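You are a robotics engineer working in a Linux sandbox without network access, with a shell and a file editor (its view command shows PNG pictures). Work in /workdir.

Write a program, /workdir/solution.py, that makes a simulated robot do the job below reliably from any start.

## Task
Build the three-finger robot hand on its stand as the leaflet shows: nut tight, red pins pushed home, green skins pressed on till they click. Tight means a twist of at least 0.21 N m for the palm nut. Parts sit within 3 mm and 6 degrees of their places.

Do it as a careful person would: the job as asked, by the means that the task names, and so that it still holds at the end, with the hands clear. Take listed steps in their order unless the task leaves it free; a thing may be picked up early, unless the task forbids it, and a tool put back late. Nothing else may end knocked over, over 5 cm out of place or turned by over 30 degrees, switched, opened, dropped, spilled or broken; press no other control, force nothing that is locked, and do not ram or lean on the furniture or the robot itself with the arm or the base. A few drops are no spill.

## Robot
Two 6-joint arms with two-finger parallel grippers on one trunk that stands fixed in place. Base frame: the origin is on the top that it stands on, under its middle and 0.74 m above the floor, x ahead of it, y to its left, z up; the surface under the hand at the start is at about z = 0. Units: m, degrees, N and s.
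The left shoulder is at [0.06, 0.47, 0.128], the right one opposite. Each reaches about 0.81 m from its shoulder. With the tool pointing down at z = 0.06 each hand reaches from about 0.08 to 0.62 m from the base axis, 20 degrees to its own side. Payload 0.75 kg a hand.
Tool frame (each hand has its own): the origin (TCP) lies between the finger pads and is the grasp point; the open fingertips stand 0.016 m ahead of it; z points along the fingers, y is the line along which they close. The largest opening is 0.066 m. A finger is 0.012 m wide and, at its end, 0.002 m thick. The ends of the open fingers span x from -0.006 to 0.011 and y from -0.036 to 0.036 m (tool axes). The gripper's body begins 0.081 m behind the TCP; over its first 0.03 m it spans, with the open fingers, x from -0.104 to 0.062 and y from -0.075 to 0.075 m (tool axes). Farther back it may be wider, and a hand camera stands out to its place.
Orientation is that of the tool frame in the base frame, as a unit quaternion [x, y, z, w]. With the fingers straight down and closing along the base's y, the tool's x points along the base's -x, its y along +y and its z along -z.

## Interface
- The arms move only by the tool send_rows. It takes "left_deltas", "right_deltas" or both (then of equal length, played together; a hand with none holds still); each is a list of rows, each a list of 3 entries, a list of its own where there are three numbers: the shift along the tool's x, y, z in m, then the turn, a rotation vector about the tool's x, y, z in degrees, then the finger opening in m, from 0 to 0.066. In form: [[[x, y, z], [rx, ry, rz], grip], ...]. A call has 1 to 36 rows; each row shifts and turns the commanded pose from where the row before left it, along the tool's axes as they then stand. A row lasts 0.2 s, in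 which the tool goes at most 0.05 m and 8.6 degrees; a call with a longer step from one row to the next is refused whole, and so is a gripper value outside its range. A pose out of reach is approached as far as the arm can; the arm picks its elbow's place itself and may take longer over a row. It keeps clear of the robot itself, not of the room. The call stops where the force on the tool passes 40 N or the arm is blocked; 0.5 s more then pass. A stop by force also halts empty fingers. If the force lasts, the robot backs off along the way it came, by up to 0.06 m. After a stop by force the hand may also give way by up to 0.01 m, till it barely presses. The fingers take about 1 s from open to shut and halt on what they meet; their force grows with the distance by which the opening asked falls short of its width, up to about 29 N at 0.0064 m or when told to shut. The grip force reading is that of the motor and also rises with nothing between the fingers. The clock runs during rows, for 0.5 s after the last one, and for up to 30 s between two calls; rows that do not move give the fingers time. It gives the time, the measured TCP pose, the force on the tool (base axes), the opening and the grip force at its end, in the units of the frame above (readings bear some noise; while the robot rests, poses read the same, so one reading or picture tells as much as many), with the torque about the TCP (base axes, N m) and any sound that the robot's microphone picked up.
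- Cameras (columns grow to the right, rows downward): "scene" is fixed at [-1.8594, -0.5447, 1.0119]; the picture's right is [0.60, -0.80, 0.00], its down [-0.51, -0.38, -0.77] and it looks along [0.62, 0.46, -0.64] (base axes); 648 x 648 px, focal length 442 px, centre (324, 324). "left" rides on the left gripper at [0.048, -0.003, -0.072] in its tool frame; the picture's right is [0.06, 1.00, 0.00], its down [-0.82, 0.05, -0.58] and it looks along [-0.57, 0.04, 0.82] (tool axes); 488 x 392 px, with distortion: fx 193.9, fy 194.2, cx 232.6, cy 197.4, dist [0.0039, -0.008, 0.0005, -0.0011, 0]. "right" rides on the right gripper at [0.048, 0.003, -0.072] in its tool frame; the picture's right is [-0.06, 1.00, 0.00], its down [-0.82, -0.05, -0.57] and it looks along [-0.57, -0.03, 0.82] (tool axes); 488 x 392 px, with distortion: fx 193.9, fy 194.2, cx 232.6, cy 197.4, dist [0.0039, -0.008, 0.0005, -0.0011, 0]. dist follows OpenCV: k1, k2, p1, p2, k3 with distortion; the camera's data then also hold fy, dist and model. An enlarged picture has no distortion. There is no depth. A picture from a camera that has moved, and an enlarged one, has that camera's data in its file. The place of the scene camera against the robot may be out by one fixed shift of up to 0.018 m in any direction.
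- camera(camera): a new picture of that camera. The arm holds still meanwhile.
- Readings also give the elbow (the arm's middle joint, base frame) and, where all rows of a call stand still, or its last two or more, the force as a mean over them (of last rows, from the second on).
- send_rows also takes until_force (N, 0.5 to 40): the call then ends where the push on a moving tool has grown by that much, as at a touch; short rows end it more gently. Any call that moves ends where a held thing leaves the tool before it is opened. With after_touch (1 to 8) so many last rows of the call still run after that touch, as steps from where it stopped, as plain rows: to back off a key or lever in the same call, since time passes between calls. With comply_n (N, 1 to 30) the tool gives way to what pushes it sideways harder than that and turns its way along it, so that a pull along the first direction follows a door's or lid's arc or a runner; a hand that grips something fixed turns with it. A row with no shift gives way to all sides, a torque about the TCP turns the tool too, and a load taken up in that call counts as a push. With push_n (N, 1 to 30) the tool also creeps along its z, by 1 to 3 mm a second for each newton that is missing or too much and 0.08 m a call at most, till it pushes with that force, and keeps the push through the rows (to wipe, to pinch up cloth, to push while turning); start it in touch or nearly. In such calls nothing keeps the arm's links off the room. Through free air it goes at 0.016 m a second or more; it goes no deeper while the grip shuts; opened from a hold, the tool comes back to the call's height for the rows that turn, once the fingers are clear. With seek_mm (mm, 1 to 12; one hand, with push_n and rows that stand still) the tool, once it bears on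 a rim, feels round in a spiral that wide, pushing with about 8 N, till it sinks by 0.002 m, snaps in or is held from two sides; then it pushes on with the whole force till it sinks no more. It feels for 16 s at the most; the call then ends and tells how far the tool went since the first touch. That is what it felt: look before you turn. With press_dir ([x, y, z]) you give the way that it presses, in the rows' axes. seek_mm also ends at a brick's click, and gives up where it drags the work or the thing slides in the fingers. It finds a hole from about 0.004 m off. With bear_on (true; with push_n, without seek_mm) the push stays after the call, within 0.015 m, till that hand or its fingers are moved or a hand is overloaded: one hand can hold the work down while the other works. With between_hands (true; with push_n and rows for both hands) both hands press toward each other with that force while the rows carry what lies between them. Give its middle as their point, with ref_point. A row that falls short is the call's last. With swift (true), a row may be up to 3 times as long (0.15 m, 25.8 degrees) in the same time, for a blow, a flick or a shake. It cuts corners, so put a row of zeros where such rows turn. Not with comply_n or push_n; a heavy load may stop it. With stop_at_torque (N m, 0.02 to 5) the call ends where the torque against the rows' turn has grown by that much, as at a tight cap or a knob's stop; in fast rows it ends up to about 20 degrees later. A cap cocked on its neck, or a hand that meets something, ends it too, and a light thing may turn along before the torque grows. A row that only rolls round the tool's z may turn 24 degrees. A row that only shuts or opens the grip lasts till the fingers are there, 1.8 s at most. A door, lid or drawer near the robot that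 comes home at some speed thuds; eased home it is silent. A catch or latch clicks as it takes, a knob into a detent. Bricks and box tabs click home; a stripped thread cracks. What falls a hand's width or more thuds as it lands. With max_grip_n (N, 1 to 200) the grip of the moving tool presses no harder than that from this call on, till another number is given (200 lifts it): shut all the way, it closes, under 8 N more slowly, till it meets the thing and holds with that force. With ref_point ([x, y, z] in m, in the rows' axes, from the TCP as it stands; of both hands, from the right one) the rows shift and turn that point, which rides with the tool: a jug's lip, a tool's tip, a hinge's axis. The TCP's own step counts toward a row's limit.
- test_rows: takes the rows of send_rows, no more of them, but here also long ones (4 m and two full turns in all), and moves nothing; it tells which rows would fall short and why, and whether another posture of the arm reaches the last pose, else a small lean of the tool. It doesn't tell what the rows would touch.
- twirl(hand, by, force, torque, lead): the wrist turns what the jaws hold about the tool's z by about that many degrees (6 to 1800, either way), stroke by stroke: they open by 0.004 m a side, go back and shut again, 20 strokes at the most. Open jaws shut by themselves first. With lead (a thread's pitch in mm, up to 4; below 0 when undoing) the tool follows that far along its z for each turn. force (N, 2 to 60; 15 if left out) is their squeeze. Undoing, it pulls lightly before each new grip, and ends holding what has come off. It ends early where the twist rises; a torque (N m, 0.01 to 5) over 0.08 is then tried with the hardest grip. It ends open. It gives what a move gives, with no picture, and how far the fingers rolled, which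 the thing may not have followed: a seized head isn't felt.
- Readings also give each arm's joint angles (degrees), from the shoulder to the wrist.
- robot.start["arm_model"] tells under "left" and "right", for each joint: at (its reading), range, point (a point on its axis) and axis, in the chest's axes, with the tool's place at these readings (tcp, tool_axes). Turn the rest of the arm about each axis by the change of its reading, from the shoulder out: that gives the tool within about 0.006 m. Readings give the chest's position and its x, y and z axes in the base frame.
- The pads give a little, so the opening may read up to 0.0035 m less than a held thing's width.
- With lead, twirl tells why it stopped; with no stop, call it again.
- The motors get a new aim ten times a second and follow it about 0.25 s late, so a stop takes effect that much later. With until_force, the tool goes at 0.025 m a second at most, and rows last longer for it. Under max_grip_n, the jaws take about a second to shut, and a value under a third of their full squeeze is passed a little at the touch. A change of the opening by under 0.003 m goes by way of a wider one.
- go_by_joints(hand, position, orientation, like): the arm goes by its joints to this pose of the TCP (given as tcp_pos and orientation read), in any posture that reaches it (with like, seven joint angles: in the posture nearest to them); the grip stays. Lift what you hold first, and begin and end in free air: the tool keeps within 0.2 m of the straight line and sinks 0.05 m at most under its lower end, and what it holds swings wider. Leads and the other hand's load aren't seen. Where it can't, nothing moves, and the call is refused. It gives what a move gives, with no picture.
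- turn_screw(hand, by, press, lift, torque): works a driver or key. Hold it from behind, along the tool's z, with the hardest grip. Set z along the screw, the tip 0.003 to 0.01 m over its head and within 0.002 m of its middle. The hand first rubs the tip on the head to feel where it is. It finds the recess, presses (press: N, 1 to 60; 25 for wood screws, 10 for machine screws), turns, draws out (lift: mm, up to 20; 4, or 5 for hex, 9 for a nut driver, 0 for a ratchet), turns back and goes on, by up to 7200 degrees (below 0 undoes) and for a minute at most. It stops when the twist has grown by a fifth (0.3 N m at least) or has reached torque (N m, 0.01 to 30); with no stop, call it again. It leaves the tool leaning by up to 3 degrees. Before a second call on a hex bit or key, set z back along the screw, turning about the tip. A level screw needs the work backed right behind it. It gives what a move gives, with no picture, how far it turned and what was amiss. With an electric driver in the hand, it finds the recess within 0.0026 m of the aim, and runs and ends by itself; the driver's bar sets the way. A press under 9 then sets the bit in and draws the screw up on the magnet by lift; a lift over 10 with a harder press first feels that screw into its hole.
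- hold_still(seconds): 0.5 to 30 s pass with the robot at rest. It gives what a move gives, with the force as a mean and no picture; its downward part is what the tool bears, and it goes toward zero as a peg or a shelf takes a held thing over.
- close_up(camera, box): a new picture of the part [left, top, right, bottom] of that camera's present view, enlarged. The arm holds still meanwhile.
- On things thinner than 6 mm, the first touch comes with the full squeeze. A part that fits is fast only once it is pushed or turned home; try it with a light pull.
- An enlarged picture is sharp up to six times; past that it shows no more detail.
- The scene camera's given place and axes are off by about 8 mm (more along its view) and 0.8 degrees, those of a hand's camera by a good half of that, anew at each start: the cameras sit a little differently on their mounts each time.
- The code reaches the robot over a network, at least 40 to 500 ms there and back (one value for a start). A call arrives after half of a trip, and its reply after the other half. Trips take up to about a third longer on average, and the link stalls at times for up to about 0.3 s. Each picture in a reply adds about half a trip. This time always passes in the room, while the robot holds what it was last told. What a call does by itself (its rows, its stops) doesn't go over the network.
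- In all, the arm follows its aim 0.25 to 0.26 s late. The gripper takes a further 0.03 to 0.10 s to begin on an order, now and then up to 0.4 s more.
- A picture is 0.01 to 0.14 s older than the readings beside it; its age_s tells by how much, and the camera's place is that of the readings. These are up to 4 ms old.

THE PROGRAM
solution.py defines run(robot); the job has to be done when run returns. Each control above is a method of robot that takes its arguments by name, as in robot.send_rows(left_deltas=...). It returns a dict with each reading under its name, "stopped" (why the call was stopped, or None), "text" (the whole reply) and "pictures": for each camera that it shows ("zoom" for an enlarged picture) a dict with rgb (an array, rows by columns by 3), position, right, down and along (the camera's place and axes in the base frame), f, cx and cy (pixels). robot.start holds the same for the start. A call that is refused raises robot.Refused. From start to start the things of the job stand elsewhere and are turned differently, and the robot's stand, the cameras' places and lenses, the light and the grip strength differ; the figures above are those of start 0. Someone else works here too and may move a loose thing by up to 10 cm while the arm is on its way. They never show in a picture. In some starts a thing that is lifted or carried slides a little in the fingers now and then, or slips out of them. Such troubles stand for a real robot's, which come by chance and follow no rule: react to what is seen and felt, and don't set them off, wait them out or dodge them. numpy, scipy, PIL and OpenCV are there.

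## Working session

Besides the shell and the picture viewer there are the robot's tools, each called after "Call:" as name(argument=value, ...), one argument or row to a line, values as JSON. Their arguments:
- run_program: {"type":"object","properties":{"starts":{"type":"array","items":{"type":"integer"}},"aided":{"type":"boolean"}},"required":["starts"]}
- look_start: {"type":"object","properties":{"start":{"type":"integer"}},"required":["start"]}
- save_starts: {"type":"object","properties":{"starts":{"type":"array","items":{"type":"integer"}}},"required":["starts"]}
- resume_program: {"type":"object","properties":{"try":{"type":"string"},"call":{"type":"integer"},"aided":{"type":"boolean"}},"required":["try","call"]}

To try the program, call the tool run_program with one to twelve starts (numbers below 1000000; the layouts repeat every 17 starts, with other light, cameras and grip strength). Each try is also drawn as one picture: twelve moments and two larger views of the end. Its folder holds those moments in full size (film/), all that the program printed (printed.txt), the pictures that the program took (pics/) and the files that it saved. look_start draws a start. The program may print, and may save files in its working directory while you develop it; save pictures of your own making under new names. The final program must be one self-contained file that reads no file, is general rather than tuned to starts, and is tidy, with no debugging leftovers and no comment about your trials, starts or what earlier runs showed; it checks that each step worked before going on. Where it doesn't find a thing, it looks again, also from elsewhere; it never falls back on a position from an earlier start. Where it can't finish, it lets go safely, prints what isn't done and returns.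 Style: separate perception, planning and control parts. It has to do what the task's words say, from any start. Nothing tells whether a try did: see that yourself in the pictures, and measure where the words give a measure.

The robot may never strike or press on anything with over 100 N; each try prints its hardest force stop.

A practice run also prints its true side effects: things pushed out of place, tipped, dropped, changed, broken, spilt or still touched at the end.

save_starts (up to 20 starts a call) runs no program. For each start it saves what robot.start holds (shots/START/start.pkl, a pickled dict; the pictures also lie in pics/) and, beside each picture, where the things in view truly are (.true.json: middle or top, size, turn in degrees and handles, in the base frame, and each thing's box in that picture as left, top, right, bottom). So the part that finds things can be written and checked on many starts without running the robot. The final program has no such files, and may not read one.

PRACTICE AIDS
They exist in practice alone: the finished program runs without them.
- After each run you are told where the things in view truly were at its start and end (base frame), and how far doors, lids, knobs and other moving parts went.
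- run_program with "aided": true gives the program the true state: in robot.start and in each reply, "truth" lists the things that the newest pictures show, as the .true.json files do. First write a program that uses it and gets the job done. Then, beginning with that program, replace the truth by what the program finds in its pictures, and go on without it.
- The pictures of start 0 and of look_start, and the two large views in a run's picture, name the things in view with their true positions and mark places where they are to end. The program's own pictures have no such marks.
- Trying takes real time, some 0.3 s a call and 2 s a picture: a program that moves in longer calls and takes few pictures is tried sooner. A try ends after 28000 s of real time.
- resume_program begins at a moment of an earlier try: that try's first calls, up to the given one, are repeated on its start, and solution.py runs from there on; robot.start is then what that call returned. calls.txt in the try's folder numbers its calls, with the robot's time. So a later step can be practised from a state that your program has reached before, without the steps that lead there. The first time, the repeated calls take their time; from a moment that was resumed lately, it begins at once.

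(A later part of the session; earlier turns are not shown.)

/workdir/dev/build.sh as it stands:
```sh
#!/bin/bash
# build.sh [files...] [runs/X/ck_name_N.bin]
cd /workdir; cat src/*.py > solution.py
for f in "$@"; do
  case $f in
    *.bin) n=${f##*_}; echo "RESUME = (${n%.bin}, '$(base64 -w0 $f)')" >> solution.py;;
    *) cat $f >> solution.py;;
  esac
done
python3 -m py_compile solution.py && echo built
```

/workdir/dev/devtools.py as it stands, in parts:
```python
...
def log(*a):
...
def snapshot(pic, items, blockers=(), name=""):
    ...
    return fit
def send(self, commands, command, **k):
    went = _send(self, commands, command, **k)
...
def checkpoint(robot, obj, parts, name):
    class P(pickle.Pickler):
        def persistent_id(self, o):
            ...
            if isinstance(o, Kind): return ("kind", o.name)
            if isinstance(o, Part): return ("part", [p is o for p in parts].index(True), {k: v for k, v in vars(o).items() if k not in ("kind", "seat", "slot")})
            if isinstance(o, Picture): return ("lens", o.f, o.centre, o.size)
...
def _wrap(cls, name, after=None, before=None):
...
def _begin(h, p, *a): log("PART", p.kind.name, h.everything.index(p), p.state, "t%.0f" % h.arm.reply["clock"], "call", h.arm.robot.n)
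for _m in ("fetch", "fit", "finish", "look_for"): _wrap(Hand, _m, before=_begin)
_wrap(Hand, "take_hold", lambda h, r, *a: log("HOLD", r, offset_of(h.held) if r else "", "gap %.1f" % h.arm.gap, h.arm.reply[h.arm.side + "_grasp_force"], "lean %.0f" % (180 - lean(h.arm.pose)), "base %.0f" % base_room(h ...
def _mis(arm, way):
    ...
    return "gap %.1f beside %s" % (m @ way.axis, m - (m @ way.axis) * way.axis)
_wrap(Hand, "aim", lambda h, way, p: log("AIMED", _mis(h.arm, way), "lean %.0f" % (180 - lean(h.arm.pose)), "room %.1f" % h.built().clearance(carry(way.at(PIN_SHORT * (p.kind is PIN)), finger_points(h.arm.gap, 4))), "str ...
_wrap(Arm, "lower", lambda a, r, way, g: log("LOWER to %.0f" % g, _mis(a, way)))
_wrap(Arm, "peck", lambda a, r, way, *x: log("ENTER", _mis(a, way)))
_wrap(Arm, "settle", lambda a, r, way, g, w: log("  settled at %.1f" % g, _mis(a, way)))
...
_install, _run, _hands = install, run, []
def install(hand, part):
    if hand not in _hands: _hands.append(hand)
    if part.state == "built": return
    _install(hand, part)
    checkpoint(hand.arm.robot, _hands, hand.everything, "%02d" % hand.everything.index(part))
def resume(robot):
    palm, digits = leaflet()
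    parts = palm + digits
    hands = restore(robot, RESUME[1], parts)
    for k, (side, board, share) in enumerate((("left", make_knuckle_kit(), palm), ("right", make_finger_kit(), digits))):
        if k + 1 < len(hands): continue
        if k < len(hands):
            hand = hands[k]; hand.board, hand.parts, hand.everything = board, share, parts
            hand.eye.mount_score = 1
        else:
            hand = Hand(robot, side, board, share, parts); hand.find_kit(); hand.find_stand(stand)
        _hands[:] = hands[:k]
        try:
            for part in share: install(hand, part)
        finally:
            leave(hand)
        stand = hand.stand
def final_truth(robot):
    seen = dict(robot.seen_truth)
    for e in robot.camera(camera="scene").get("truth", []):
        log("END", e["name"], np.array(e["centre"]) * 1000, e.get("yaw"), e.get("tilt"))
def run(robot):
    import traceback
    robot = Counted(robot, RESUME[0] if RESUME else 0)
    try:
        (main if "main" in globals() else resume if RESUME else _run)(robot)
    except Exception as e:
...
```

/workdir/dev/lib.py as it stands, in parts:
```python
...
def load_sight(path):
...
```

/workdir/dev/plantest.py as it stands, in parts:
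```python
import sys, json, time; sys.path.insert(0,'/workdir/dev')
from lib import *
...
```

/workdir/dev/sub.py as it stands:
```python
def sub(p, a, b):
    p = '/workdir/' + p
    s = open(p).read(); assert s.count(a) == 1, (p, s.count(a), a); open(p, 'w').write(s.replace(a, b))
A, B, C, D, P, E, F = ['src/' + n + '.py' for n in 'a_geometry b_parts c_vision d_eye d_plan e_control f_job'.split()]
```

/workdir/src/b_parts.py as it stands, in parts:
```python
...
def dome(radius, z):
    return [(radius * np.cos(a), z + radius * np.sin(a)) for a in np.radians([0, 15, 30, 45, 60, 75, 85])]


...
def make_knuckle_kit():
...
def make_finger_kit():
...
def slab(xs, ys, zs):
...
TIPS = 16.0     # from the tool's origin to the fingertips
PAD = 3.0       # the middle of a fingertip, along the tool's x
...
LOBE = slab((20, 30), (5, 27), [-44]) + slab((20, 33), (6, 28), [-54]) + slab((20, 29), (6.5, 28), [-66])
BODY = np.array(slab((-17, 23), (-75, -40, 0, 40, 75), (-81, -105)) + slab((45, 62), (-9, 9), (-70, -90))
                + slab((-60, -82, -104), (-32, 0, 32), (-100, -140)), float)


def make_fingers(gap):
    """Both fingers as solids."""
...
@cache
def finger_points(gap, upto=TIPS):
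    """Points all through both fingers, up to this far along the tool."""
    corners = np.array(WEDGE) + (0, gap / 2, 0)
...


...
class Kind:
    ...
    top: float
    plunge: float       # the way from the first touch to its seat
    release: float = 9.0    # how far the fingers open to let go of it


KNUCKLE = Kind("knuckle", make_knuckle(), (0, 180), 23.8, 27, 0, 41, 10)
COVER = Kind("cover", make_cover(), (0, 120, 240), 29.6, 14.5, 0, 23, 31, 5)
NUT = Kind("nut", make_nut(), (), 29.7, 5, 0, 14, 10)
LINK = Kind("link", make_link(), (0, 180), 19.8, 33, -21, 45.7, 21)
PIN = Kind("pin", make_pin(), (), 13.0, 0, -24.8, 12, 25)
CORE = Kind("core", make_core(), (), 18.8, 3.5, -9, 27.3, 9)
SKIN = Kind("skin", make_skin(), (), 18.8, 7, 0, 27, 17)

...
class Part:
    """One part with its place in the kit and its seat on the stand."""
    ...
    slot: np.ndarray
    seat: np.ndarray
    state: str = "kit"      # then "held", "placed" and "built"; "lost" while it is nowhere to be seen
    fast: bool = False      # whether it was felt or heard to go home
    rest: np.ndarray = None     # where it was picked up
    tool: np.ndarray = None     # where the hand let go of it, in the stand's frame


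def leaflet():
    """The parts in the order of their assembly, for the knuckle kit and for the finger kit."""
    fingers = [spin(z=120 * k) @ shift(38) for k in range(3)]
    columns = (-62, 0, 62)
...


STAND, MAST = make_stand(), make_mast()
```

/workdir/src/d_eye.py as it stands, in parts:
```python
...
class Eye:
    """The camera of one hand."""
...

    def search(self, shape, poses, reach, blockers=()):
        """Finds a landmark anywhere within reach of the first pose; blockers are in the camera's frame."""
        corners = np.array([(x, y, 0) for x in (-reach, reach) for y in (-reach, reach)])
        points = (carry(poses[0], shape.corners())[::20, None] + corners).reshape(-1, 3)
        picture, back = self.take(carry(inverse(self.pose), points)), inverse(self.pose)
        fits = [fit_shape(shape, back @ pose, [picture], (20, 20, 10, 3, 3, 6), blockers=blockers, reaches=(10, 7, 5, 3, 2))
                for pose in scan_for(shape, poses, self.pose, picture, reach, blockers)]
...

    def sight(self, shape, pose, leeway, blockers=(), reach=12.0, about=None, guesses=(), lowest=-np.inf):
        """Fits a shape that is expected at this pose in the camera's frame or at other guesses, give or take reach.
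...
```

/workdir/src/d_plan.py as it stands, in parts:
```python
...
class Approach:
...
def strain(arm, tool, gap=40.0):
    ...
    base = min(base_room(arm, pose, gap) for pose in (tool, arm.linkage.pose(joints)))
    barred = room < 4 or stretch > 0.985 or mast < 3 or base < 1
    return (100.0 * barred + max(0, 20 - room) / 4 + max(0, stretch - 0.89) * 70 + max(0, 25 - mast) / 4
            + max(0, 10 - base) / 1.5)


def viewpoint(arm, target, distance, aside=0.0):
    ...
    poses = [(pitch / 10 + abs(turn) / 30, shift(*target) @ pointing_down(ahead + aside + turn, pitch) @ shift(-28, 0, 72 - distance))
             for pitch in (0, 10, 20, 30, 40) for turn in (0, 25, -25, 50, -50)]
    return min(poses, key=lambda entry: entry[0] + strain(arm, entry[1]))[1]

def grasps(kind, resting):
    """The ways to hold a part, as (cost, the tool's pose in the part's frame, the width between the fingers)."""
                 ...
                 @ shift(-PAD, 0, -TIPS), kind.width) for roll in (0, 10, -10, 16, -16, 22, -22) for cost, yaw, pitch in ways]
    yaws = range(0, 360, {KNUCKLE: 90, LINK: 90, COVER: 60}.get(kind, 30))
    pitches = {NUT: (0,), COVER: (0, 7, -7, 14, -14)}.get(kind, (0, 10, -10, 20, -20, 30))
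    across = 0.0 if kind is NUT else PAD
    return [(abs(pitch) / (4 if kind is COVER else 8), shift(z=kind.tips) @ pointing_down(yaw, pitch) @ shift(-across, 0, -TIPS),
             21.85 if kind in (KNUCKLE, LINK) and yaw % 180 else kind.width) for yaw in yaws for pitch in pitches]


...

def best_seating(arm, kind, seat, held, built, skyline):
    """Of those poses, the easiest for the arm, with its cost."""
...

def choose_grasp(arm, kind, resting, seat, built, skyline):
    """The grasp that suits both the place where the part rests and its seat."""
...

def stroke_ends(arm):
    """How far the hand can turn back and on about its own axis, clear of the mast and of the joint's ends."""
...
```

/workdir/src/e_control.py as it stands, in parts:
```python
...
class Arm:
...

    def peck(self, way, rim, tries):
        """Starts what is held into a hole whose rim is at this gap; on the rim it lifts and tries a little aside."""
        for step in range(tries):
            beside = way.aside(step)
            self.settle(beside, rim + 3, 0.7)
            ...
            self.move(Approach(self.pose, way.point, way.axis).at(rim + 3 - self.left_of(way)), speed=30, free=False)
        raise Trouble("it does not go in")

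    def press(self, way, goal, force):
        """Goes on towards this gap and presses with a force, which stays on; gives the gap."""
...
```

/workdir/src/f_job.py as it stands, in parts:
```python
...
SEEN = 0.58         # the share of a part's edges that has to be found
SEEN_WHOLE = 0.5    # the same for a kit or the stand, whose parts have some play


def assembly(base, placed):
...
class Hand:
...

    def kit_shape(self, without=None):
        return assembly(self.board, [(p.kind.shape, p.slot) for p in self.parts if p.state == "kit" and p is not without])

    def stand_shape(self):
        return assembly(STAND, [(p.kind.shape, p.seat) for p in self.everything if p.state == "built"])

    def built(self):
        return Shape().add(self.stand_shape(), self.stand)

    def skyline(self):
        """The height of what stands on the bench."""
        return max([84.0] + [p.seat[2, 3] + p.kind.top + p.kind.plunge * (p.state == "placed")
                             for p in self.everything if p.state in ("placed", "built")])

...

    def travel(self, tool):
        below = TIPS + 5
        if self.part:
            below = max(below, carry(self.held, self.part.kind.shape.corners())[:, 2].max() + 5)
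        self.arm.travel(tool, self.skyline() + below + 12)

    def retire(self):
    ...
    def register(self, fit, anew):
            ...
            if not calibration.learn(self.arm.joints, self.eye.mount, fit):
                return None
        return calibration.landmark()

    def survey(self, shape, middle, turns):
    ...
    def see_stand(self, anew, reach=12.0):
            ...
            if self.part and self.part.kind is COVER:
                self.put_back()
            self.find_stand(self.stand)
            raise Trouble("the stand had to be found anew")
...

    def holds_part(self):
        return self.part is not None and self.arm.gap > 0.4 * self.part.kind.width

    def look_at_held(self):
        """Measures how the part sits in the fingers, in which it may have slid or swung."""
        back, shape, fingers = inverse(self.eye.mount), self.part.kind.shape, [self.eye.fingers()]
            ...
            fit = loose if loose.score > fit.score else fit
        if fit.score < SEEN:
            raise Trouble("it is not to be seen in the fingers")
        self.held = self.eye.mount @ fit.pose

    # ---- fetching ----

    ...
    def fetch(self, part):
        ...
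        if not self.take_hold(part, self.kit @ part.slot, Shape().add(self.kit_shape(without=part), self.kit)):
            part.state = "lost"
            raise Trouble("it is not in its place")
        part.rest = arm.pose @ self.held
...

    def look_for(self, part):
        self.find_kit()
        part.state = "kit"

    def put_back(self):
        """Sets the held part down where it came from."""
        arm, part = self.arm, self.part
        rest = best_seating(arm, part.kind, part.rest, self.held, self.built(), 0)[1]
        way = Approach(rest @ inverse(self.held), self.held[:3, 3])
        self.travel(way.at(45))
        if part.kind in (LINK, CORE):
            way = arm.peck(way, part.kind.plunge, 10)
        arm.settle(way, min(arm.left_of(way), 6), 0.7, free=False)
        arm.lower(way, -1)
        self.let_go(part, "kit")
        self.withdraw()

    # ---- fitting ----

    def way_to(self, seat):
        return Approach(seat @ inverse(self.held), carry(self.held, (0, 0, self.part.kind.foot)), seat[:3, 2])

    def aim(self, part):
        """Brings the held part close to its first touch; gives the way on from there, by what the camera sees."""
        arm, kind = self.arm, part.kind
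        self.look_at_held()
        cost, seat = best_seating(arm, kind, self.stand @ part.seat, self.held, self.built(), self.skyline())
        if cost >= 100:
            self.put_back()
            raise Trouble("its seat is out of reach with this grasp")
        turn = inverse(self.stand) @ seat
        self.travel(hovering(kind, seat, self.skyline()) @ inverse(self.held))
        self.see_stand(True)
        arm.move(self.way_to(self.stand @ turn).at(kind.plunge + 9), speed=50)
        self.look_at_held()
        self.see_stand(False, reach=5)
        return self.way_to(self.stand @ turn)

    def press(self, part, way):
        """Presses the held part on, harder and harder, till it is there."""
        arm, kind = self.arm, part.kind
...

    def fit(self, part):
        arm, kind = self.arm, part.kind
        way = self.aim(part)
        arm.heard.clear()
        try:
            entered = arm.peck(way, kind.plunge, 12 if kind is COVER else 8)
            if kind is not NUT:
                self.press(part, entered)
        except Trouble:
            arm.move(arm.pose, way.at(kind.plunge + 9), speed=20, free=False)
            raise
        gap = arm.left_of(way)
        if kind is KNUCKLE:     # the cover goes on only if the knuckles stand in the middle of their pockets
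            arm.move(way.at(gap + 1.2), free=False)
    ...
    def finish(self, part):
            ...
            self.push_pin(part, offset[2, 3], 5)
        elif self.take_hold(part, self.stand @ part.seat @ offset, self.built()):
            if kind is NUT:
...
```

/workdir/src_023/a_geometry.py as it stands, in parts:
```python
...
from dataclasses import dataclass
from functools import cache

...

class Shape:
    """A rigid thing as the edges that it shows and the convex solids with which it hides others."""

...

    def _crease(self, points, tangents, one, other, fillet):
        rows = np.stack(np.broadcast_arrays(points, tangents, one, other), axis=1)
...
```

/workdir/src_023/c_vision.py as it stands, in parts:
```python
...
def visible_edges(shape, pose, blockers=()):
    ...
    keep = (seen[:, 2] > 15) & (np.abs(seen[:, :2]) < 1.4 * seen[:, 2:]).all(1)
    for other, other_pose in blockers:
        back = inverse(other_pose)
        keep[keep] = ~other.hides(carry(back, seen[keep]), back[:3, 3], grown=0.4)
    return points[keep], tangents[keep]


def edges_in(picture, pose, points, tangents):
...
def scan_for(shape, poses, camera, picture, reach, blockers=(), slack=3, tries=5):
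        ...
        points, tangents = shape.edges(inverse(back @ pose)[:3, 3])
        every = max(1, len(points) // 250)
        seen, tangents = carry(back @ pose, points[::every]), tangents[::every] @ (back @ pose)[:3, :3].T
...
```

```bash
cd /workdir && cp -r src src_025 && cat > /tmp/ed.py <<'EOF'
import sys; sys.path.insert(0, '/workdir/dev')
from sub import *

# ---------- geometry ----------
sub(A, '''class Shape:
    """A rigid thing''', '''def level_match(here, there):
    """The level shift and turn that bring these points nearest to those."""
    one, other = (points[:, 0] + 1j * points[:, 1] for points in (here, there))
    turn = np.angle(np.vdot(one - one.mean(), other - other.mean()), deg=True)
    return shift(*there[:, :2].mean(0)) @ spin(z=turn) @ shift(*-here[:, :2].mean(0))


class Shape:
    """A rigid thing''')
sub(A, '''    def _crease(self''', '''    def middle(self, pose):
        """A level frame in the middle of the shape when it has this pose."""
        corners = self.corners()
        return shift(*carry(pose, (corners.min(0) + corners.max(0)) / 2))

    def _crease(self''')

# ---------- parts ----------
sub(B, '''@cache
def finger_points''', '''@cache
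def make_hand(gap):
    """The fingers with the gripper's body and the wrist."""
    shape = make_fingers(gap).hull(slab((-35, 35), (-35, 35), (-105, -230)))
    for corners in BLOCKS:
        shape.hull(corners)
    return shape


@cache
def finger_points''')
sub(B, '''BODY = np.array(slab((-17, 23), (-75, -40, 0, 40, 75), (-81, -105)) + slab((45, 62), (-9, 9), (-70, -90))
                + slab((-60, -82, -104), (-32, 0, 32), (-100, -140)), float)
''', '''BLOCKS = (slab((-17, 23), (-75, -40, 0, 40, 75), (-81, -105)), slab((45, 62), (-9, 9), (-70, -90)),
          slab((-60, -82, -104), (-32, 0, 32), (-100, -140)))
BODY = np.concatenate(BLOCKS).astype(float)
''')
sub(B, '''    plunge: float       # the way from the first touch to its seat
    release: float = 9.0    # how far the fingers open to let go of it
''', '''    plunge: float       # the way from the first touch to its seat
    tilts: tuple        # the turns about x and y with which it can rest on a level face
    release: float = 9.0    # how far the fingers open to let go of it
    standoff: float = 9.0   # how far before the first touch the camera takes aim
''')
sub(B, '''23.8, 27, 0, 41, 10)''', '''23.8, 27, 0, 41, 10, ((0, 0), (90, 0), (0, 97)))''')
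sub(B, '''29.6, 14.5, 0, 23, 31, 5)''', '''29.6, 14.5, 0, 23, 31, ((0, 0),), release=5, standoff=5)''')
sub(B, '''29.7, 5, 0, 14, 10)''', '''29.7, 5, 0, 14, 10, ((0, 0), (0, 90)))''')
sub(B, '''19.8, 33, -21, 45.7, 21)''', '''19.8, 33, -21, 45.7, 21, ((0, 0), (90, 0), (0, 90)))''')
sub(B, '''13.0, 0, -24.8, 12, 25)''', '''13.0, 0, -24.8, 12, 25, ((0, 90), (0, 81)))''')
sub(B, '''18.8, 3.5, -9, 27.3, 9)''', '''18.8, 3.5, -9, 27.3, 9, ((0, 0), (0, 90), (0, 106)))''')
sub(B, '''18.8, 7, 0, 27, 17)''', '''18.8, 7, 0, 27, 17, ((0, 0), (0, 90)))''')
sub(B, '''    seat: np.ndarray
    state: str = "kit"      # then "held", "placed" and "built"; "lost" while it is nowhere to be seen
    fast: bool = False      # whether it was felt or heard to go home
    rest: np.ndarray = None     # where it was picked up
    tool: np.ndarray = None     # where the hand let go of it, in the stand's frame
''', '''    seat: np.ndarray
    onto: list              # the parts that it goes into or onto

    def __post_init__(self):
        self.state = "loose"    # then "held", "placed" and "built"; "lost" while it has to be searched for
        self.rest = self.slot   # where it was last known to be, in the kit's frame
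        self.tool = None        # where the hand let go of it, in the stand's frame
        self.fast = False       # whether it was felt or heard to go home
        self.tried = []         # the grasps with which it has been taken
''')
s = open('/workdir/' + B).read()
i, j = s.index('    fingers = [spin(z=120'), s.index('STAND, MAST =')
s = s[:i] + '''    fingers = [(k - 1, spin(z=120 * k) @ shift(38)) for k in range(3)]
    knuckles = [Part(KNUCKLE, shift(66 * x, -62, 7), at @ shift(z=40), []) for x, at in fingers]
    cover = Part(COVER, shift(-38, 38.2, 7) @ spin(z=90), shift(z=50), knuckles)
    nut = Part(NUT, shift(68, 55, 7), shift(z=73), [])

    def three(kind, slot, seat, below):
        return [Part(kind, shift(62 * x) @ slot, at @ seat, [other]) for (x, at), other in zip(fingers, below)]

    links = three(LINK, shift(0, 80, 29.7), shift(z=81), knuckles)
    pins = three(PIN, shift(0, 16, 13.75) @ spin(x=90), shift(0, 12.4, 69.9) @ spin(x=-90), knuckles)
    cores = three(CORE, shift(0, -32, 17.7), shift(z=127.2), links)
    skins = three(SKIN, shift(0, -76.1, 7.45), shift(z=137.2), cores)
    return knuckles + [cover, nut], links + pins + cores + skins


def restings(kind):
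    """The poses in which a loose part can rest on a level face, with its middle over the origin."""
    poses = []
    for tilt in kind.tilts:
        pose = inverse(kind.shape.middle(spin(*tilt))) @ spin(*tilt)
        pose = shift(z=-carry(pose, kind.shape.corners())[:, 2].min()) @ pose
        period = 360 if any(tilt) else 360 // len(kind.turns) if kind.turns else 1
        poses += [spin(z=yaw) @ pose for yaw in range(0, period, 12)]
    return poses


''' + s[j:]
open('/workdir/' + B, 'w').write(s)

# ---------- eye ----------
sub(D, '''    def search(self, shape, poses, reach, blockers=()):
        """Finds a landmark anywhere within reach of the first pose; blockers are in the camera's frame."""
        corners = np.array([(x, y, 0) for x in (-reach, reach) for y in (-reach, reach)])
        points = (carry(poses[0], shape.corners())[::20, None] + corners).reshape(-1, 3)
        picture, back = self.take(carry(inverse(self.pose), points)), inverse(self.pose)
''', '''    def overview(self, shape, pose, reach):
        """A picture of all the places to which a shape may have slid from this pose."""
        corners = np.array([(x, y, 0) for x in (-reach, reach) for y in (-reach, reach)])
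        points = (carry(pose, shape.corners())[::20, None] + corners).reshape(-1, 3)
        return self.take(carry(inverse(self.pose), points))

    def search(self, shape, poses, reach, blockers=()):
        """Finds a landmark anywhere within reach of the first pose; blockers are in the camera's frame."""
        picture, back = self.overview(shape, poses[0], reach), inverse(self.pose)
''')
sub(D, '''    def sight(self, shape''', '''    def spot(self, shape, poses, reach, blockers):
        """Finds a loose part in one of these poses, anywhere within reach, by a close look at the likeliest places."""
        back, best = inverse(self.pose), Fit(poses[0])
        found = scan_for(shape, poses, self.pose, self.overview(shape, poses[0], reach), reach, blockers, 2, 200)
        middles = np.array([shape.middle(pose)[:2, 3] for pose in found])
        left = np.ones(len(found), bool)
        for _ in range(4):
            near = left & (np.linalg.norm(middles - middles[left.argmax()], axis=1) < 14)
            guesses, left = [found[i] for i in np.flatnonzero(near)[:8]], left & ~near
            picture = self.take(carry(back @ guesses[0], shape.corners()), 12, shape.detail)
            fits = [fit_shape(shape, back @ pose, [picture], (6, 6, 5, 3, 3, 8), back @ shape.middle(pose), blockers,
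                              (12, 8, 5, 3, 2)) for pose in guesses]
            best = max([best] + [fit for fit in fits if fit.count > 30], key=lambda fit: fit.score)
            if best.score > 0.75 or not left.any():
                break
        return best

    def sight(self, shape''')

# ---------- plan ----------
sub(P, '''    barred = room < 4 or stretch > 0.985 or mast < 3 or base < 1
    return (100.0 * barred + max(0, 20 - room) / 4 + max(0, stretch - 0.89) * 70 + max(0, 25 - mast) / 4
            + max(0, 10 - base) / 1.5)
''', '''    bend, floor = joints[4], carry(tool, BODY)[:, 2].min()
    barred = room < 4 or stretch > 0.985 or mast < 3 or base < 1 or bend < 15 or floor < 14
    return (100.0 * barred + max(0, 20 - room) / 4 + max(0, stretch - 0.89) * 70 + max(0, 25 - mast) / 4
            + max(0, 10 - base) / 1.5 + max(0, 30 - bend) / 5 + max(0, 25 - floor) / 5)


def crowding(tool, gap, things):
    """How near the hand in this pose comes to the points of other things: 0 when it is well clear."""
    room = make_hand(round(gap)).clearance(carry(inverse(tool), things))
    return 2 * max(0, 2 - room) + 8 * max(0, -1 - room)
''')
sub(P, '''def grasps(kind, resting):''', '''def has_toppled(kind, resting):
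    return kind is not PIN and lean(resting) > 45


def grasps(kind, resting):''')
sub(P, '''    yaws = range(0, 360, {KNUCKLE: 90, LINK: 90, COVER: 60}.get(kind, 30))
    pitches = {NUT: (0,), COVER: (0, 7, -7, 14, -14)}.get(kind, (0, 10, -10, 20, -20, 30))
    across = 0.0 if kind is NUT else PAD
    return [(abs(pitch) / (4 if kind is COVER else 8), shift(z=kind.tips) @ pointing_down(yaw, pitch) @ shift(-across, 0, -TIPS),
             21.85 if kind in (KNUCKLE, LINK) and yaw % 180 else kind.width) for yaw in yaws for pitch in pitches]
''', '''    across, depth = 0.0 if kind is NUT else PAD, 0.0
    if has_toppled(kind, resting):      # the hand leans one way to take it, and the other way to stand it up
        up, across, depth = np.degrees(np.arctan2(resting[2, 1], resting[2, 0])), PAD, 4.0
        up = 90 * round(up / 90) if kind.turns else up
        ways = [(abs(tilt - 40) / 10, up + 90 + 90 * sense, sense * (lean(resting) - tilt))
                for tilt in range(20, 60, 5) for sense in (1, -1)]
    elif kind is COVER:                 # with one window straight ahead, the camera sees through all three
        ways = [(abs(pitch) / 4 + yaw % 120 / 6, yaw, pitch) for yaw in range(0, 360, 60) for pitch in (0, 7, -7, 14, -14)]
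    else:
        pitches = (0,) if kind is NUT else (0, 10, -10, 20, -20, 30)
        ways = [(abs(pitch) / 8, yaw, pitch) for yaw in range(0, 360, 90 if kind.turns else 30) for pitch in pitches]
    return [(cost, shift(z=kind.tips + depth) @ pointing_down(yaw, pitch) @ shift(-across, 0, depth - TIPS),
             21.85 if kind in (KNUCKLE, LINK) and yaw % 180 else kind.width) for cost, yaw, pitch in ways]
''')
s = open('/workdir/' + P).read()
i, j = s.index('def choose_grasp'), s.index('def stroke_ends')
s = s[:i] + '''def best_setting_down(arm, kind, slot, held, things):
    """Of the poses in which a held part can be set down in its slot, the easiest for the arm, with its cost."""
    def cost(pose):
        tool = pose @ inverse(held)
        reach = max(strain(arm, raised(tool, height)) for height in (0, 45))
        return reach + crowding(tool, kind.width + kind.release, things) + abs(wrap(heading(tool) - 180)) / 120

    return min(((cost(pose), pose) for pose in seatings(kind, slot, held)), key=lambda entry: entry[0])


def choose_grasp(arm, part, resting, things, onward):
    """The grasp that suits the place where the part rests and, by the cost that onward gives, the next one."""
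    options, best, least = [], None, 100
    for cost, grasp, width in grasps(part.kind, resting):
        tool = resting @ grasp
        cost += max(strain(arm, raised(tool, height), width + SPARE) for height in (0, 60))
        cost += crowding(tool, width + SPARE, things) + abs(wrap(heading(tool) - 180)) / 180
        cost += 3 * sum(np.abs(turn_of(inverse(other) @ grasp)).max() < 3 for other in part.tried)
        options.append((cost, grasp, width))
    for cost, grasp, width in sorted(options, key=lambda entry: entry[0]):
        if cost < least:
            cost += onward(inverse(grasp))[0]
            if cost < least:
                best, least = (grasp, width), cost
    if best is None:
        raise Trouble("no grasp is within reach")
    return best


''' + s[j:]
open('/workdir/' + P, 'w').write(s)

# ---------- control ----------
sub(E, '''    def peck(self, way, rim, tries):
        """Starts what is held into a hole whose rim is at this gap; on the rim it lifts and tries a little aside."""
        for step in range(tries):
''', '''    def peck(self, way, rim, steps):
        """Starts what is held into a hole whose rim is at this gap; on the rim it lifts and tries a little aside.

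        Gives the way on which it went in, or None.
        """
        for step in steps:
''')
sub(E, '''        raise Trouble("it does not go in")

    def press''', '''        return None

    def press''')
EOF
python3 /tmp/ed.py && cat dev/plantest.py
```

```text
import sys, json, time; sys.path.insert(0,'/workdir/dev')
from lib import *
class R: pass
def layout(n):
    r=R(); r.start=pickle.load(open('/workdir/shots/%d/start.pkl'%n,'rb'))
    th=[]
    for c in ('scene','left','right'): th+=json.load(open('/workdir/shots/%d/pics/000_%s.true.json'%(n,c)))['things']
    g=lambda name:[t for t in th if t['name']==name]
    P=lambda t:shift(t['centre'][0]*1000,t['centre'][1]*1000)@spin(z=t['yaw'])
    st=P(g('palm stand')[0])@spin(z=90)
    A=P(g('palm cover')[0])@shift(38,-38.2)
    if g('finger kit board'): Bk=P(g('finger kit board')[0])
    else:
        ls=sorted(g('finger link'),key=lambda t:t['centre'][1]); Bk=P(ls[-1])@shift(62,-80)
    return r,st,A,Bk
if __name__=='__main__':
  for n in map(int,sys.argv[1:]):
    r,st,A,Bk=layout(n)
    palm,digits=leaflet(); parts=palm+digits
    out=[]; t0=time.time()
    for side,kit,share in (('left',A,palm),('right',Bk,digits)):
        h=Hand.__new__(Hand); h.arm=Arm(r,side); h.everything=parts; h.stand=st
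        for p in share:
            try:
                g,w=choose_grasp(h.arm,p.kind,kit@p.slot,st@p.seat,h.built(),h.skyline())
                tool=kit@p.slot@g
                c,seat=best_seating(h.arm,p.kind,st@p.seat,inverse(g),h.built(),h.skyline())
                s=strain(h.arm,tool,w+SPARE)
                out.append('%s%d/%d%s'%(p.kind.name[:2],s,c,'(%d,%d)'%(180-lean(tool),base_room(h.arm,tool,w+SPARE)) if s>1 else '(%d)'%(180-lean(tool)) if lean(tool)<179 else ''))
            except Trouble: out.append(p.kind.name+' NONE')
            p.state='built'
    print(n,Bk[:2,3].round(),' '.join(out),'%.0fs'%(time.time()-t0),flush=True)
```

```bash
cd /workdir && cat > /tmp/ed.py <<'EOF'
import sys; sys.path.insert(0, '/workdir/dev')
from sub import *

sub(C, '''    for other, other_pose in blockers:
        pixels = np.stack(np.meshgrid(*[np.arange(0, n, 4) for n in picture.size]), axis=-1)
        rays = carry(inverse(other_pose), 400 * picture.rays(pixels).reshape(-1, 3))
        hidden = other.hides(rays, inverse(other_pose)[:3, 3], grown=1.0).reshape(pixels.shape[:2])
        free &= cv2.resize(hidden.astype(np.uint8), free.shape[::-1]) == 0
''', '''    pixels = np.stack(np.meshgrid(*[np.arange(2, n, 4) for n in picture.size]), axis=-1)
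    rays, drop = picture.rays(pixels).reshape(-1, 3), camera[2, 3] - carry(poses[0], shape.corners())[:, 2].min() - 5
    ground = rays * (drop / np.maximum(-rays @ camera[2, :3], 0.1))[:, None]
    for other, other_pose in blockers:
        hidden = other.hides(carry(inverse(other_pose), ground), inverse(other_pose)[:3, 3], grown=1.0)
        free &= cv2.resize(hidden.reshape(pixels.shape[:2]).astype(np.uint8), free.shape[::-1]) == 0
''')
sub(C, '''        every = max(1, len(points) // 250)''', '''        every = max(1, len(points) // (250 if len(poses) < 20 else 70))''')
sub(P, '''for turn in (0, 25, -25, 50, -50)]''', '''for turn in range(-100, 101, 25)]''')

sub(F, '''SEEN_WHOLE = 0.5    # the same for a kit or the stand, whose parts have some play
''', '''SEEN_WHOLE = 0.5    # the same for a kit or the stand, whose parts have some play
SPOTTED = 0.66      # the same for a part that may be anywhere
''')
s = open('/workdir/' + F).read()
def between(a, b, new):
    global s
    i, j = s.index(a), s.index(b)
    assert i < j
    s = s[:i] + new + s[j:]

between('    def kit_shape(self', '    def skyline(self', '''    def kit_shape(self, without=None):
        return assembly(self.board, [(p.kind.shape, p.rest) for p in self.parts if p.state == "loose" and p is not without])

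    def stand_shape(self, without=None):
        return assembly(STAND, [(p.kind.shape, p.seat) for p in self.everything if p.state == "built" and p is not without])

    def built(self, without=None):
        return Shape().add(self.stand_shape(without), self.stand)

    def scenery(self, without=None):
        return self.built().add(self.kit_shape(without), self.kit)

''')
between('    def holds_part(self', '    def look_at_held(self', '''    def play_of(self, parts):
        """How far these built parts stand off their seats, as one level shift and turn in the stand's frame."""
        back, square = inverse(self.eye.pose), slab((-10, 10), (-10, 10), [0])
        here, there = [], []
        for other in parts:
            seat, top = back @ self.stand @ other.seat, shift(z=other.kind.top)
            blockers = self.blockers() + [(self.built(without=other), back)]
            fit = self.eye.sight(other.kind.shape, seat, (0.7, 0.7, 0.05, 0.7, 0.7, 1.5), blockers, 2, seat @ top)
            offset = inverse(seat) @ fit.pose if fit.score > SEEN and fit.count > 25 else np.eye(4)
            here.append(carry(other.seat @ top, square))
            there.append(carry(other.seat @ offset @ top, square))
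        return level_match(np.concatenate(here), np.concatenate(there)) if parts else np.eye(4)

''')
between('    # ---- fetching ----', '    def press(self, part', '''    def look_for(self, part):
        """Searches for a part that was moved or dropped: where it was last, then on and round the stand and the kit."""
        arm, kind = self.arm, part.kind
        self.find_kit()
        arm.grip(OPEN)
        last, stand = (self.kit @ part.rest)[:2, 3], self.stand[:2, 3]
        places = [(last, 5, 115), (self.kit[:2, 3], 5, 150), (stand + (20, 90 * self.sense), 0, 160)]
        if np.linalg.norm(last - stand) < 100:
            places.insert(0, (stand, 53, 65))
            if self.inspect(part) is not None:
                part.state = "placed"
                return
        for middle, height, reach in places:
            for aside in (0, 70, -50):
                self.travel(viewpoint(arm, np.array([*middle, height]), 170 + reach, aside * self.sense))
                poses = [shift(*middle, height) @ pose for pose in restings(kind)]
                fit = self.eye.spot(kind.shape, poses, reach, [self.eye.fingers(), (self.scenery(), inverse(self.eye.pose))])
                if fit.score > SPOTTED:
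                    part.state, part.rest = "loose", inverse(self.kit) @ self.eye.pose @ fit.pose
                    return
        raise Trouble("it is nowhere to be seen")

    # ---- fetching ----

    def take_hold(self, part, resting, doubt=1.0):
        """Grips a part that is expected in this pose; tells whether it was there."""
        arm, kind, scenery = self.arm, part.kind, self.scenery(without=part)
        things = scenery.corners()[::3]
        if has_toppled(kind, resting):
            onward = partial(best_setting_down, arm, kind, self.kit @ part.slot, things)
        else:
            onward = partial(best_seating, arm, kind, self.stand @ part.seat, self.built(), self.skyline())
        grasp, width = choose_grasp(arm, part, resting, things, onward)
        part.tried.append(grasp)
        self.travel(raised(resting @ grasp, 45), min(width + SPARE, OPEN))
        back = inverse(self.eye.pose)
        leeway = (6, 6, 0.7 * doubt, 0.3 * doubt, 0.3 * doubt, 3)
        fit = self.eye.sight(kind.shape, back @ resting, leeway, [self.eye.fingers(), (scenery, back)], 10,
                             back @ kind.shape.middle(resting))
        if fit.score < SEEN:
            return False
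        resting = self.eye.pose @ fit.pose
        way = Approach(resting @ grasp, (PAD, 0, TIPS))
        arm.move(way.at(14), way.at(0), speed=40)
        arm.settle(way, 0, 1.0)
        self.held = inverse(arm.pose) @ resting
        self.held[1, 3] = inverse(grasp)[1, 3]
        arm.grip(0)
        if not width - 4 < arm.gap < width + 2:
            arm.grip(width + SPARE)
            raise Trouble("the fingers did not close on it")
        self.part, part.state = part, "ill held" if has_toppled(kind, resting) else "held"
        return True

    def fetch(self, part):
        arm = self.arm
        if not self.take_hold(part, self.kit @ part.rest, 1 if part.rest is part.slot else 6):
            part.state = "lost"
            raise Trouble("it is not in its place")
        arm.move(raised(arm.pose, 30), speed=30, free=False)
        arm.move(raised(arm.pose, 25))

    def check_hold(self):
        """Notes it if the part has slipped out of the fingers."""
        arm, part = self.arm, self.part
        arm.grip(0)
        if arm.gap < 0.4 * part.kind.width:
            part.state, part.rest = "lost", inverse(self.kit) @ arm.pose @ self.held
            part.tool, self.part = inverse(self.stand) @ arm.pose, None

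    def put_back(self, part):
        """Sets the held part down in its slot, from where it can be taken anew."""
        arm, kind = self.arm, part.kind
        slot = best_setting_down(arm, kind, self.kit @ part.slot, self.scenery().corners()[::3], self.held)[1]
        turn = inverse(self.kit) @ slot
        self.travel(raised(slot @ inverse(self.held), 45))
        self.look_at_held()
        seen = self.follow(self.kit_shape(), self.kit, True)
        self.kit = self.kit if seen is None else seen
        way = Approach(self.kit @ turn @ inverse(self.held), carry(self.held, (0, 0, kind.foot)))
        if kind in (LINK, CORE):
            way = arm.peck(way, kind.plunge, range(16))
            if way is None:
                raise Trouble("it does not go back into its socket")
        arm.settle(way, min(arm.left_of(way), 6), 0.7, free=False)
        arm.lower(way, -1)
        self.let_go(part, "loose")
        part.rest = part.slot
        self.withdraw()

    # ---- fitting ----

    def way_to(self, seat):
        return Approach(seat @ inverse(self.held), carry(self.held, (0, 0, self.part.kind.foot)), seat[:3, 2])

    def bring(self, part):
        """Carries the held part over its seat; gives the pose that it is to take, in the stand's frame."""
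        kind = part.kind
        cost, seat = best_seating(self.arm, kind, self.stand @ part.seat, self.built(), self.skyline(), self.held)
        if cost >= 100:
            part.state = "ill held"
            raise Trouble("its seat is out of reach with this grasp")
        turn = inverse(self.stand) @ seat
        self.travel(hovering(kind, seat, self.skyline()) @ inverse(self.held))
        self.see_stand(True)
        return turn

    def aim(self, part, turn):
        """Gives the way on to the seat, by what the camera sees of the held part and of what it goes onto."""
        if not self.look_at_held():
            raise Trouble("it is not to be seen in the fingers")
        self.see_stand(False, reach=5)
        return self.way_to(self.stand @ self.play_of(part.onto) @ turn)

    def start_in(self, part, turn):
        """Starts the held part into or onto its seat, taking aim anew after a few misses; gives the way on."""
        arm, kind, way = self.arm, part.kind, self.way_to(self.stand @ turn)
        for look in range(4):
            arm.settle(way, kind.plunge + kind.standoff, 2.0)
            way = self.aim(part, turn)
            entered = arm.peck(way, kind.plunge, (0, 2 * look + 1, 2 * look + 2))
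            if entered:
                return entered
        raise Trouble("it does not go in")

''')
between('    def fit(self, part', '        if kind is KNUCKLE:     # the cover', '''    def fit(self, part):
        arm, kind = self.arm, part.kind
        self.look_at_held()
        way = self.start_in(part, self.bring(part))
        arm.heard.clear()
        try:
            if kind is not NUT:
                self.press(part, way)
        except Trouble:
            arm.move(arm.pose, way.at(kind.plunge + 9), speed=20, free=False)
            raise
        gap = arm.left_of(way)
''')
between('def install(hand', 'def run(robot)', '''def install(hand, part):
    """Takes one part from the kit to its seat, going back a step wherever one does not work."""
    steps = {"lost": hand.look_for, "loose": hand.fetch, "ill held": hand.put_back, "held": hand.fit, "placed": hand.finish}
    troubles = 0
    while part.state != "built":
        try:
            steps[part.state](part)
        except Trouble as trouble:
            print(f"{part.kind.name}: {trouble}")
            troubles += 1
            if hand.part:
                hand.check_hold()
            if part.state == "held" and troubles % 3 == 0:
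                part.state = "ill held"
            if troubles > 12:
                raise


def leave(hand):
    """Sets down whatever the hand holds and takes it out of the way."""
    for step in (hand.put_back, hand.set_down, None):
        try:
            if step is None:
                hand.retire()
            elif hand.part:
                step(hand.part)
        except Trouble as trouble:
            print(f"{hand.arm.side} hand: {trouble}")


''')
open('/workdir/' + F, 'w').write(s)
sub(F, '''    # ---- fitting ----
''', '''    def set_down(self, part):
        """Lowers the held part till something bears it, and lets go."""
        way = Approach(raised(self.arm.pose, -self.arm.pose[2, 3]), (PAD, 0, TIPS))
        self.arm.lower(way, TIPS)
        self.let_go(part, "lost")
        self.withdraw()

    # ---- fitting ----
''')
sub(F, '''        """Measures how the part sits in the fingers, in which it may have slid or swung."""''',
'''        """Measures how the part sits in the fingers, in which it may have slid or swung; tells whether it was seen."""''')
sub(F, '''        if fit.score < SEEN:
            raise Trouble("it is not to be seen in the fingers")
        self.held = self.eye.mount @ fit.pose
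''', '''        if fit.score > SEEN:
            self.held = self.eye.mount @ fit.pose
        return fit.score > SEEN
''')
sub(F, '''    def travel(self, tool):
''', '''    def travel(self, tool, opening=None):
''')
sub(F, '''        self.arm.travel(tool, self.skyline() + below + 12)
''', '''        self.arm.travel(tool, self.skyline() + below + 12, opening)
''')
sub(F, "                self.put_back()\n", "                self.put_back(self.part)\n")
sub(F, '''            part.state = "lost"
            raise Trouble("it is not on its seat")''', '''            part.state, part.rest = "lost", inverse(self.kit) @ self.stand @ part.seat
            raise Trouble("it is not on its seat")''')
sub(F, "self.take_hold(part, self.stand @ part.seat @ offset, self.built())", "self.take_hold(part, self.stand @ part.seat @ offset, 3)")
sub(F, "        self.travel(raised(resting @ grasp, 45), min(width + SPARE, OPEN))\n", "        arm.opening = width + SPARE\n        self.travel(raised(resting @ grasp, 45))\n")
sub(F, "    def travel(self, tool, opening=None):", "    def travel(self, tool):")
sub(F, ", self.skyline() + below + 12, opening)", ", self.skyline() + below + 12)")
sub(P, "def best_seating(arm, kind, seat, held, built, skyline):", "def best_seating(arm, kind, seat, built, skyline, held):")
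sub(P, "def best_setting_down(arm, kind, slot, held, things):", "def best_setting_down(arm, kind, slot, things, held):")
sub(A, "from functools import cache", "from functools import cache, partial")

T = 'dev/devtools.py'
sub(T, '''for _m in ("fetch", "fit", "finish", "look_for"):''', '''for _m in ("fetch", "fit", "finish", "look_for", "put_back"):''')
sub(T, "lambda h, way, p: log(\"AIMED\"", "lambda h, way, p, turn: log(\"AIMED\"")
sub(T, '''log("ENTER", _mis(a, way)))''', '''log("ENTER" if r else "MISS", _mis(a, way)))
_wrap(Hand, "play_of", lambda h, r, parts: log("PLAY", (carry(r, parts[0].seat[:3, 3] * (len(parts) == 1)) - parts[0].seat[:3, 3] * (len(parts) == 1))[:2], "%.2f" % heading(r)) if parts else None)''')
sub(T, '''if k not in ("kind", "seat", "slot")})''', '''if k not in ("kind", "seat", "slot", "onto") and not (k == "rest" and v is o.slot)})''')
sub(T, '''def send(self, commands, command, **k):''', '''_spot, _overview = Eye.spot, Eye.overview
def overview(self, *a):
    self.wide = _overview(self, *a); return self.wide
def spot(self, shape, poses, reach, blockers):
    t = time.process_time()
    fit = _spot(self, shape, poses, reach, blockers)
    n = snapshot(self.wide, [(shape, fit.pose)], blockers, "spot %.2f" % fit.score)
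    pickle.dump((self.wide.rgb, self.wide.f, self.wide.centre, vars(shape), poses, reach, [(vars(b), p) for b, p in blockers], {}, fit.pose, self.pose), open("s%03d.pkl" % n, "wb"))
    snapshot(self.last, [(shape, fit.pose)], blockers, "spot last")
    log("SPOT v%03d score %.2f n %d" % (n, fit.score, fit.count), offset_of(self.pose @ fit.pose), "%.1fs" % (time.process_time() - t))
    return fit
Eye.spot, Eye.overview = spot, overview
def send(self, commands, command, **k):''')
sub('dev/plantest.py', "h.everything=parts; h.stand=st", "h.everything=parts; h.stand=st; h.kit=kit; h.parts=share; h.board=make_knuckle_kit() if side=='left' else make_finger_kit()")
sub('dev/plantest.py', "g,w=choose_grasp(h.arm,p.kind,kit@p.slot,st@p.seat,h.built(),h.skyline())", "things=h.scenery(without=p).corners()[::3]; onward=partial(best_seating,h.arm,p.kind,st@p.seat,h.built(),h.skyline())\n                g,w=choose_grasp(h.arm,p,kit@p.slot,things,onward)")
sub('dev/plantest.py', "c,seat=best_seating(h.arm,p.kind,st@p.seat,inverse(g),h.built(),h.skyline())", "c,seat=onward(inverse(g)); cr=crowding(tool,w+SPARE,things)")
sub('dev/plantest.py', "if lean(tool)<179 else ''))", "if lean(tool)<179 else '')+('C%d'%cr if cr>0.5 else '')+('Y60' if p.kind is COVER and abs(wrap(heading(g)-180,120))>10 else ''))")
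EOF
python3 /tmp/ed.py && dev/build.sh dev/devtools.py && (python3 dev/plantest.py 0 1 2 3 4 5 6 7 8 > /tmp/p1.txt 2>&1 & python3 dev/plantest.py 9 10 11 12 13 14 15 16 > /tmp/p2.txt 2>&1; wait; cat /tmp/p1.txt /tmp/p2.txt)
```

```text
built
0 [ 119. -262.] kn0/1(10) kn0/0 kn0/2(20) co0/1(7) nu0/3 li0/0 li0/0 li0/0 pi0/5(14) pi0/0(18) pi0/1(17) co0/0 co0/0 co0/0(10) sk0/0 sk0/0 sk0/0(10) 31s
1 [ 145. -267.] kn0/1(10) kn0/1 kn0/1(20) co0/3 nu0/3 li0/0 li0/0 li0/0 pi0/4(14) pi0/0(18) pi0/1(17) co0/0 co0/0 co1/0(0,8) sk0/0 sk0/0 sk0/0(10) 26s
2 [ 141. -272.] kn0/0(10) kn0/0 kn0/1(20) co0/2 nu0/2 li0/0 li0/0 li0/0 pi0/7(14) pi0/0(18) pi0/1(23) co0/0 co0/0 co0/0(10) sk0/1 sk0/0 sk0/0(10) 39s
3 [ 126. -266.] kn0/0 kn0/0 kn0/0(10) co0/0 nu0/0 li0/0 li0/0(10) li0/0 pi0/6(8) pi0/3(14) pi0/1(23) co0/0 co0/0(10) co0/0(10) sk0/0 sk0/0(10) sk0/0(10) 54s
4 [ 100. -267.] kn0/1(10) kn0/0 kn0/1(20) co0/1 nu0/1 li0/0 li0/0 li0/0 pi0/8(14) pi0/2(14) pi0/1(28) co0/0 co0/0 co0/0(10) sk0/0 sk0/0 sk0/0(10) 31s
5 [ 126. -266.] kn0/0(10) kn0/0 kn0/1(20) co0/2 nu0/1 li0/0 li0/0(10) li0/0 pi0/7(14) pi0/0(18) pi0/1(23) co0/0 co0/0 co0/0(10) sk0/1 sk0/0 sk0/0(10) 49s
6 [ 149. -277.] kn0/1 kn0/0 kn0/1(10) co0/0 nu0/0 li0/0 li0/0(10) li0/0 pi0/9(14) pi0/1(14) pi0/1(21) co0/0 co0/1 co0/0(10) sk0/0 sk0/1 sk0/0(19) 43s
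7 [ 118. -265.] kn0/1(19) kn0/0 kn0/0(10) co0/2 nu0/1 li0/0 li0/1(10) li0/0 pi0/4(8) pi0/0(18) pi0/1(23) co0/0 co0/0(10) co0/0(10) sk0/0 sk0/0(10) sk0/0(10) 50s
8 [ 107. -272.] kn0/0 kn0/0 kn0/1(10) co0/0 nu0/0 li0/0 li0/1(10) li0/0 pi0/9(10) pi0/0(18) pi0/1(28) co0/0 co0/0(10) co0/0(10) sk0/0(10) sk0/0(10) sk0/0(10) 56s
9 [ 133. -273.] kn0/0(10) kn0/0 kn0/0(10) co0/0 nu0/0 li0/0 li0/2(10) li0/0 pi0/5(8) pi0/0(18) pi1/1(21,8) co0/0 co0/1(10) co0/0(10) sk0/0 sk0/1(10) sk0/0(10) 66s
10 [ 143. -266.] kn0/1(20) kn0/0(10) kn0/3(30) co0/1(14) nu0/4 li0/0 li0/0 li0/0 pi0/4(14) pi0/0(18) pi0/1(20) co0/0 co0/0 co0/0 sk0/0 sk0/0 sk1/0(10,8) 26s
11 [ 125. -265.] kn0/1 kn0/0 kn0/1(20) co0/2 nu0/1 li0/0 li0/0 li0/0 pi0/5(14) pi0/0(18) pi0/1(23) co0/0 co0/0 co0/0(10) sk0/0 sk0/0 sk0/0(10) 29s
12 [ 152. -268.] kn0/0(10) kn0/0 kn0/1(20) co0/2 nu0/2 li0/0 li0/0 li0/0 pi0/5(14) pi0/0(18) pi0/1(20) co0/0 co0/0 co0/0 sk0/0 sk0/0 sk0/0(10) 27s
13 [  92. -269.] kn0/0(10) kn0/0 kn0/0(10) co0/0 nu0/0 li0/0 li0/0(10) li0/0 pi0/2(12) pi0/0(18) pi0/1(28) co0/0 co0/0(10) co0/0(10) sk0/0 sk0/0(10) sk0/0(10) 37s
14 [ 123. -275.] kn0/1(10) kn0/0 kn0/1(20) co0/1 nu0/1 li0/0 li0/1 li0/0 pi0/8(14) pi0/1(14) pi0/1(25) co0/0 co0/0 co0/0(19) sk0/0 sk0/0 sk0/0(19) 30s
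15 [ 130. -260.] kn0/2(10) kn0/0 kn0/1(10) co0/2 nu0/1 li0/0 li0/1 li0/0 pi0/6(14) pi0/1(14) pi0/1(20) co0/0 co0/0 co1/0(0,8) sk0/0 sk0/0 sk0/0 31s
16 [ 115. -276.] kn0/0(10) kn0/0 kn0/1(20) co0/1 nu0/0 li0/0 li0/0(10) li0/0 pi0/8(14) pi0/0(18) pi2/1(25,6) co0/0 co0/1 co0/0(20) sk0/0(10) sk0/1 sk0/0(20) 62s
```

```bash
cd /workdir && cat > /tmp/t.py <<'EOF'
import sys, time; sys.path.insert(0,'/workdir/dev')
from lib import *
pic, shape, poses, reach, bl, k, fitted, cam = load_sight('runs/025_start109/s022.pkl')
kit = cam @ fitted
for kind, known in ((KNUCKLE, True), (NUT, False), (COVER, False), (SKIN, True)):
    t=time.time()
    P = [shift(60,200,5) @ p for p in restings(kind)]
    blockers = bl + ([(shape, fitted)] if known else [])
    found = scan_for(kind.shape, P, cam, pic, 115, blockers, 2, 200)
    print(kind.name, len(P), '%.1fs'%(time.time()-t))
    for f in found[:5]:
        fit = fit_shape(kind.shape, inverse(cam) @ f, [pic], (6,6,5,3,3,8), inverse(cam) @ kind.shape.middle(f), blockers, (4,3,2))
        print('  ', kind.shape.middle(f)[:3,3], '%.0f %.0f'%(lean(f), heading(f)), '%.2f'%fit.score, fit.count)
EOF
python3 /tmp/t.py
```

```text
knuckle 75 2.6s
   [ 91.75 173.54  25.  ] 0 84 0.98 185
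   [ 91.75 173.54  25.  ] 0 0 0.73 226
   [ 91.75 173.54  25.  ] 0 96 0.97 185
   [ 91.75 168.25  18.54] 97 -84 0.71 113
   [ 89.1  176.19  25.  ] 0 168 0.71 293
nut 31 1.2s
   [147.51 157.57  11.05] 0 0 0.88 122
   [ 97.13 165.53  11.05] 0 0 0.50 119
   [120.99 266.29  11.05] 0 0 0.99 118
   [-11.6  202.65  19.79] 90 12 0.95 124
   [-11.6  202.65  19.79] 90 -168 0.48 106
cover 10 1.2s
   [120.69 263.33  16.5 ] 0 0 0.82 609
   [120.69 263.33  16.5 ] 0 12 0.83 609
   [120.69 263.33  16.5 ] 0 96 0.50 624
   [120.69 263.33  16.5 ] 0 24 0.52 625
   [120.69 263.33  16.5 ] 0 84 0.50 625
skin 31 0.8s
   [104.86 226.39  18.41] 0 0 1.00 26
   [ 96.94 292.35  18.41] 0 0 0.58 24
   [ 94.3  170.98  18.41] 0 0 1.00 26
   [157.63 265.97  18.41] 0 0 1.00 26
   [ 94.3  168.34  14.38] 90 96 0.92 64
```

```bash
cd /workdir && cat > /tmp/ed.py <<'EOF'
import sys; sys.path.insert(0, '/workdir/dev')
from sub import *
sub(B, "np.radians([0, 15, 30, 45, 60, 75, 85])", "np.radians([0, 6, 12, 18, 26, 35, 45, 60, 75, 85])")
sub(D, "if fit.count > 30]", "if fit.count > 20]")
sub(F, "170 + reach, aside * self.sense))\n                poses", "170 + reach, (aside + 10 * len(part.tried)) * self.sense))\n                poses")
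EOF
python3 /tmp/ed.py && dev/build.sh dev/devtools.py
```

```text
built
```

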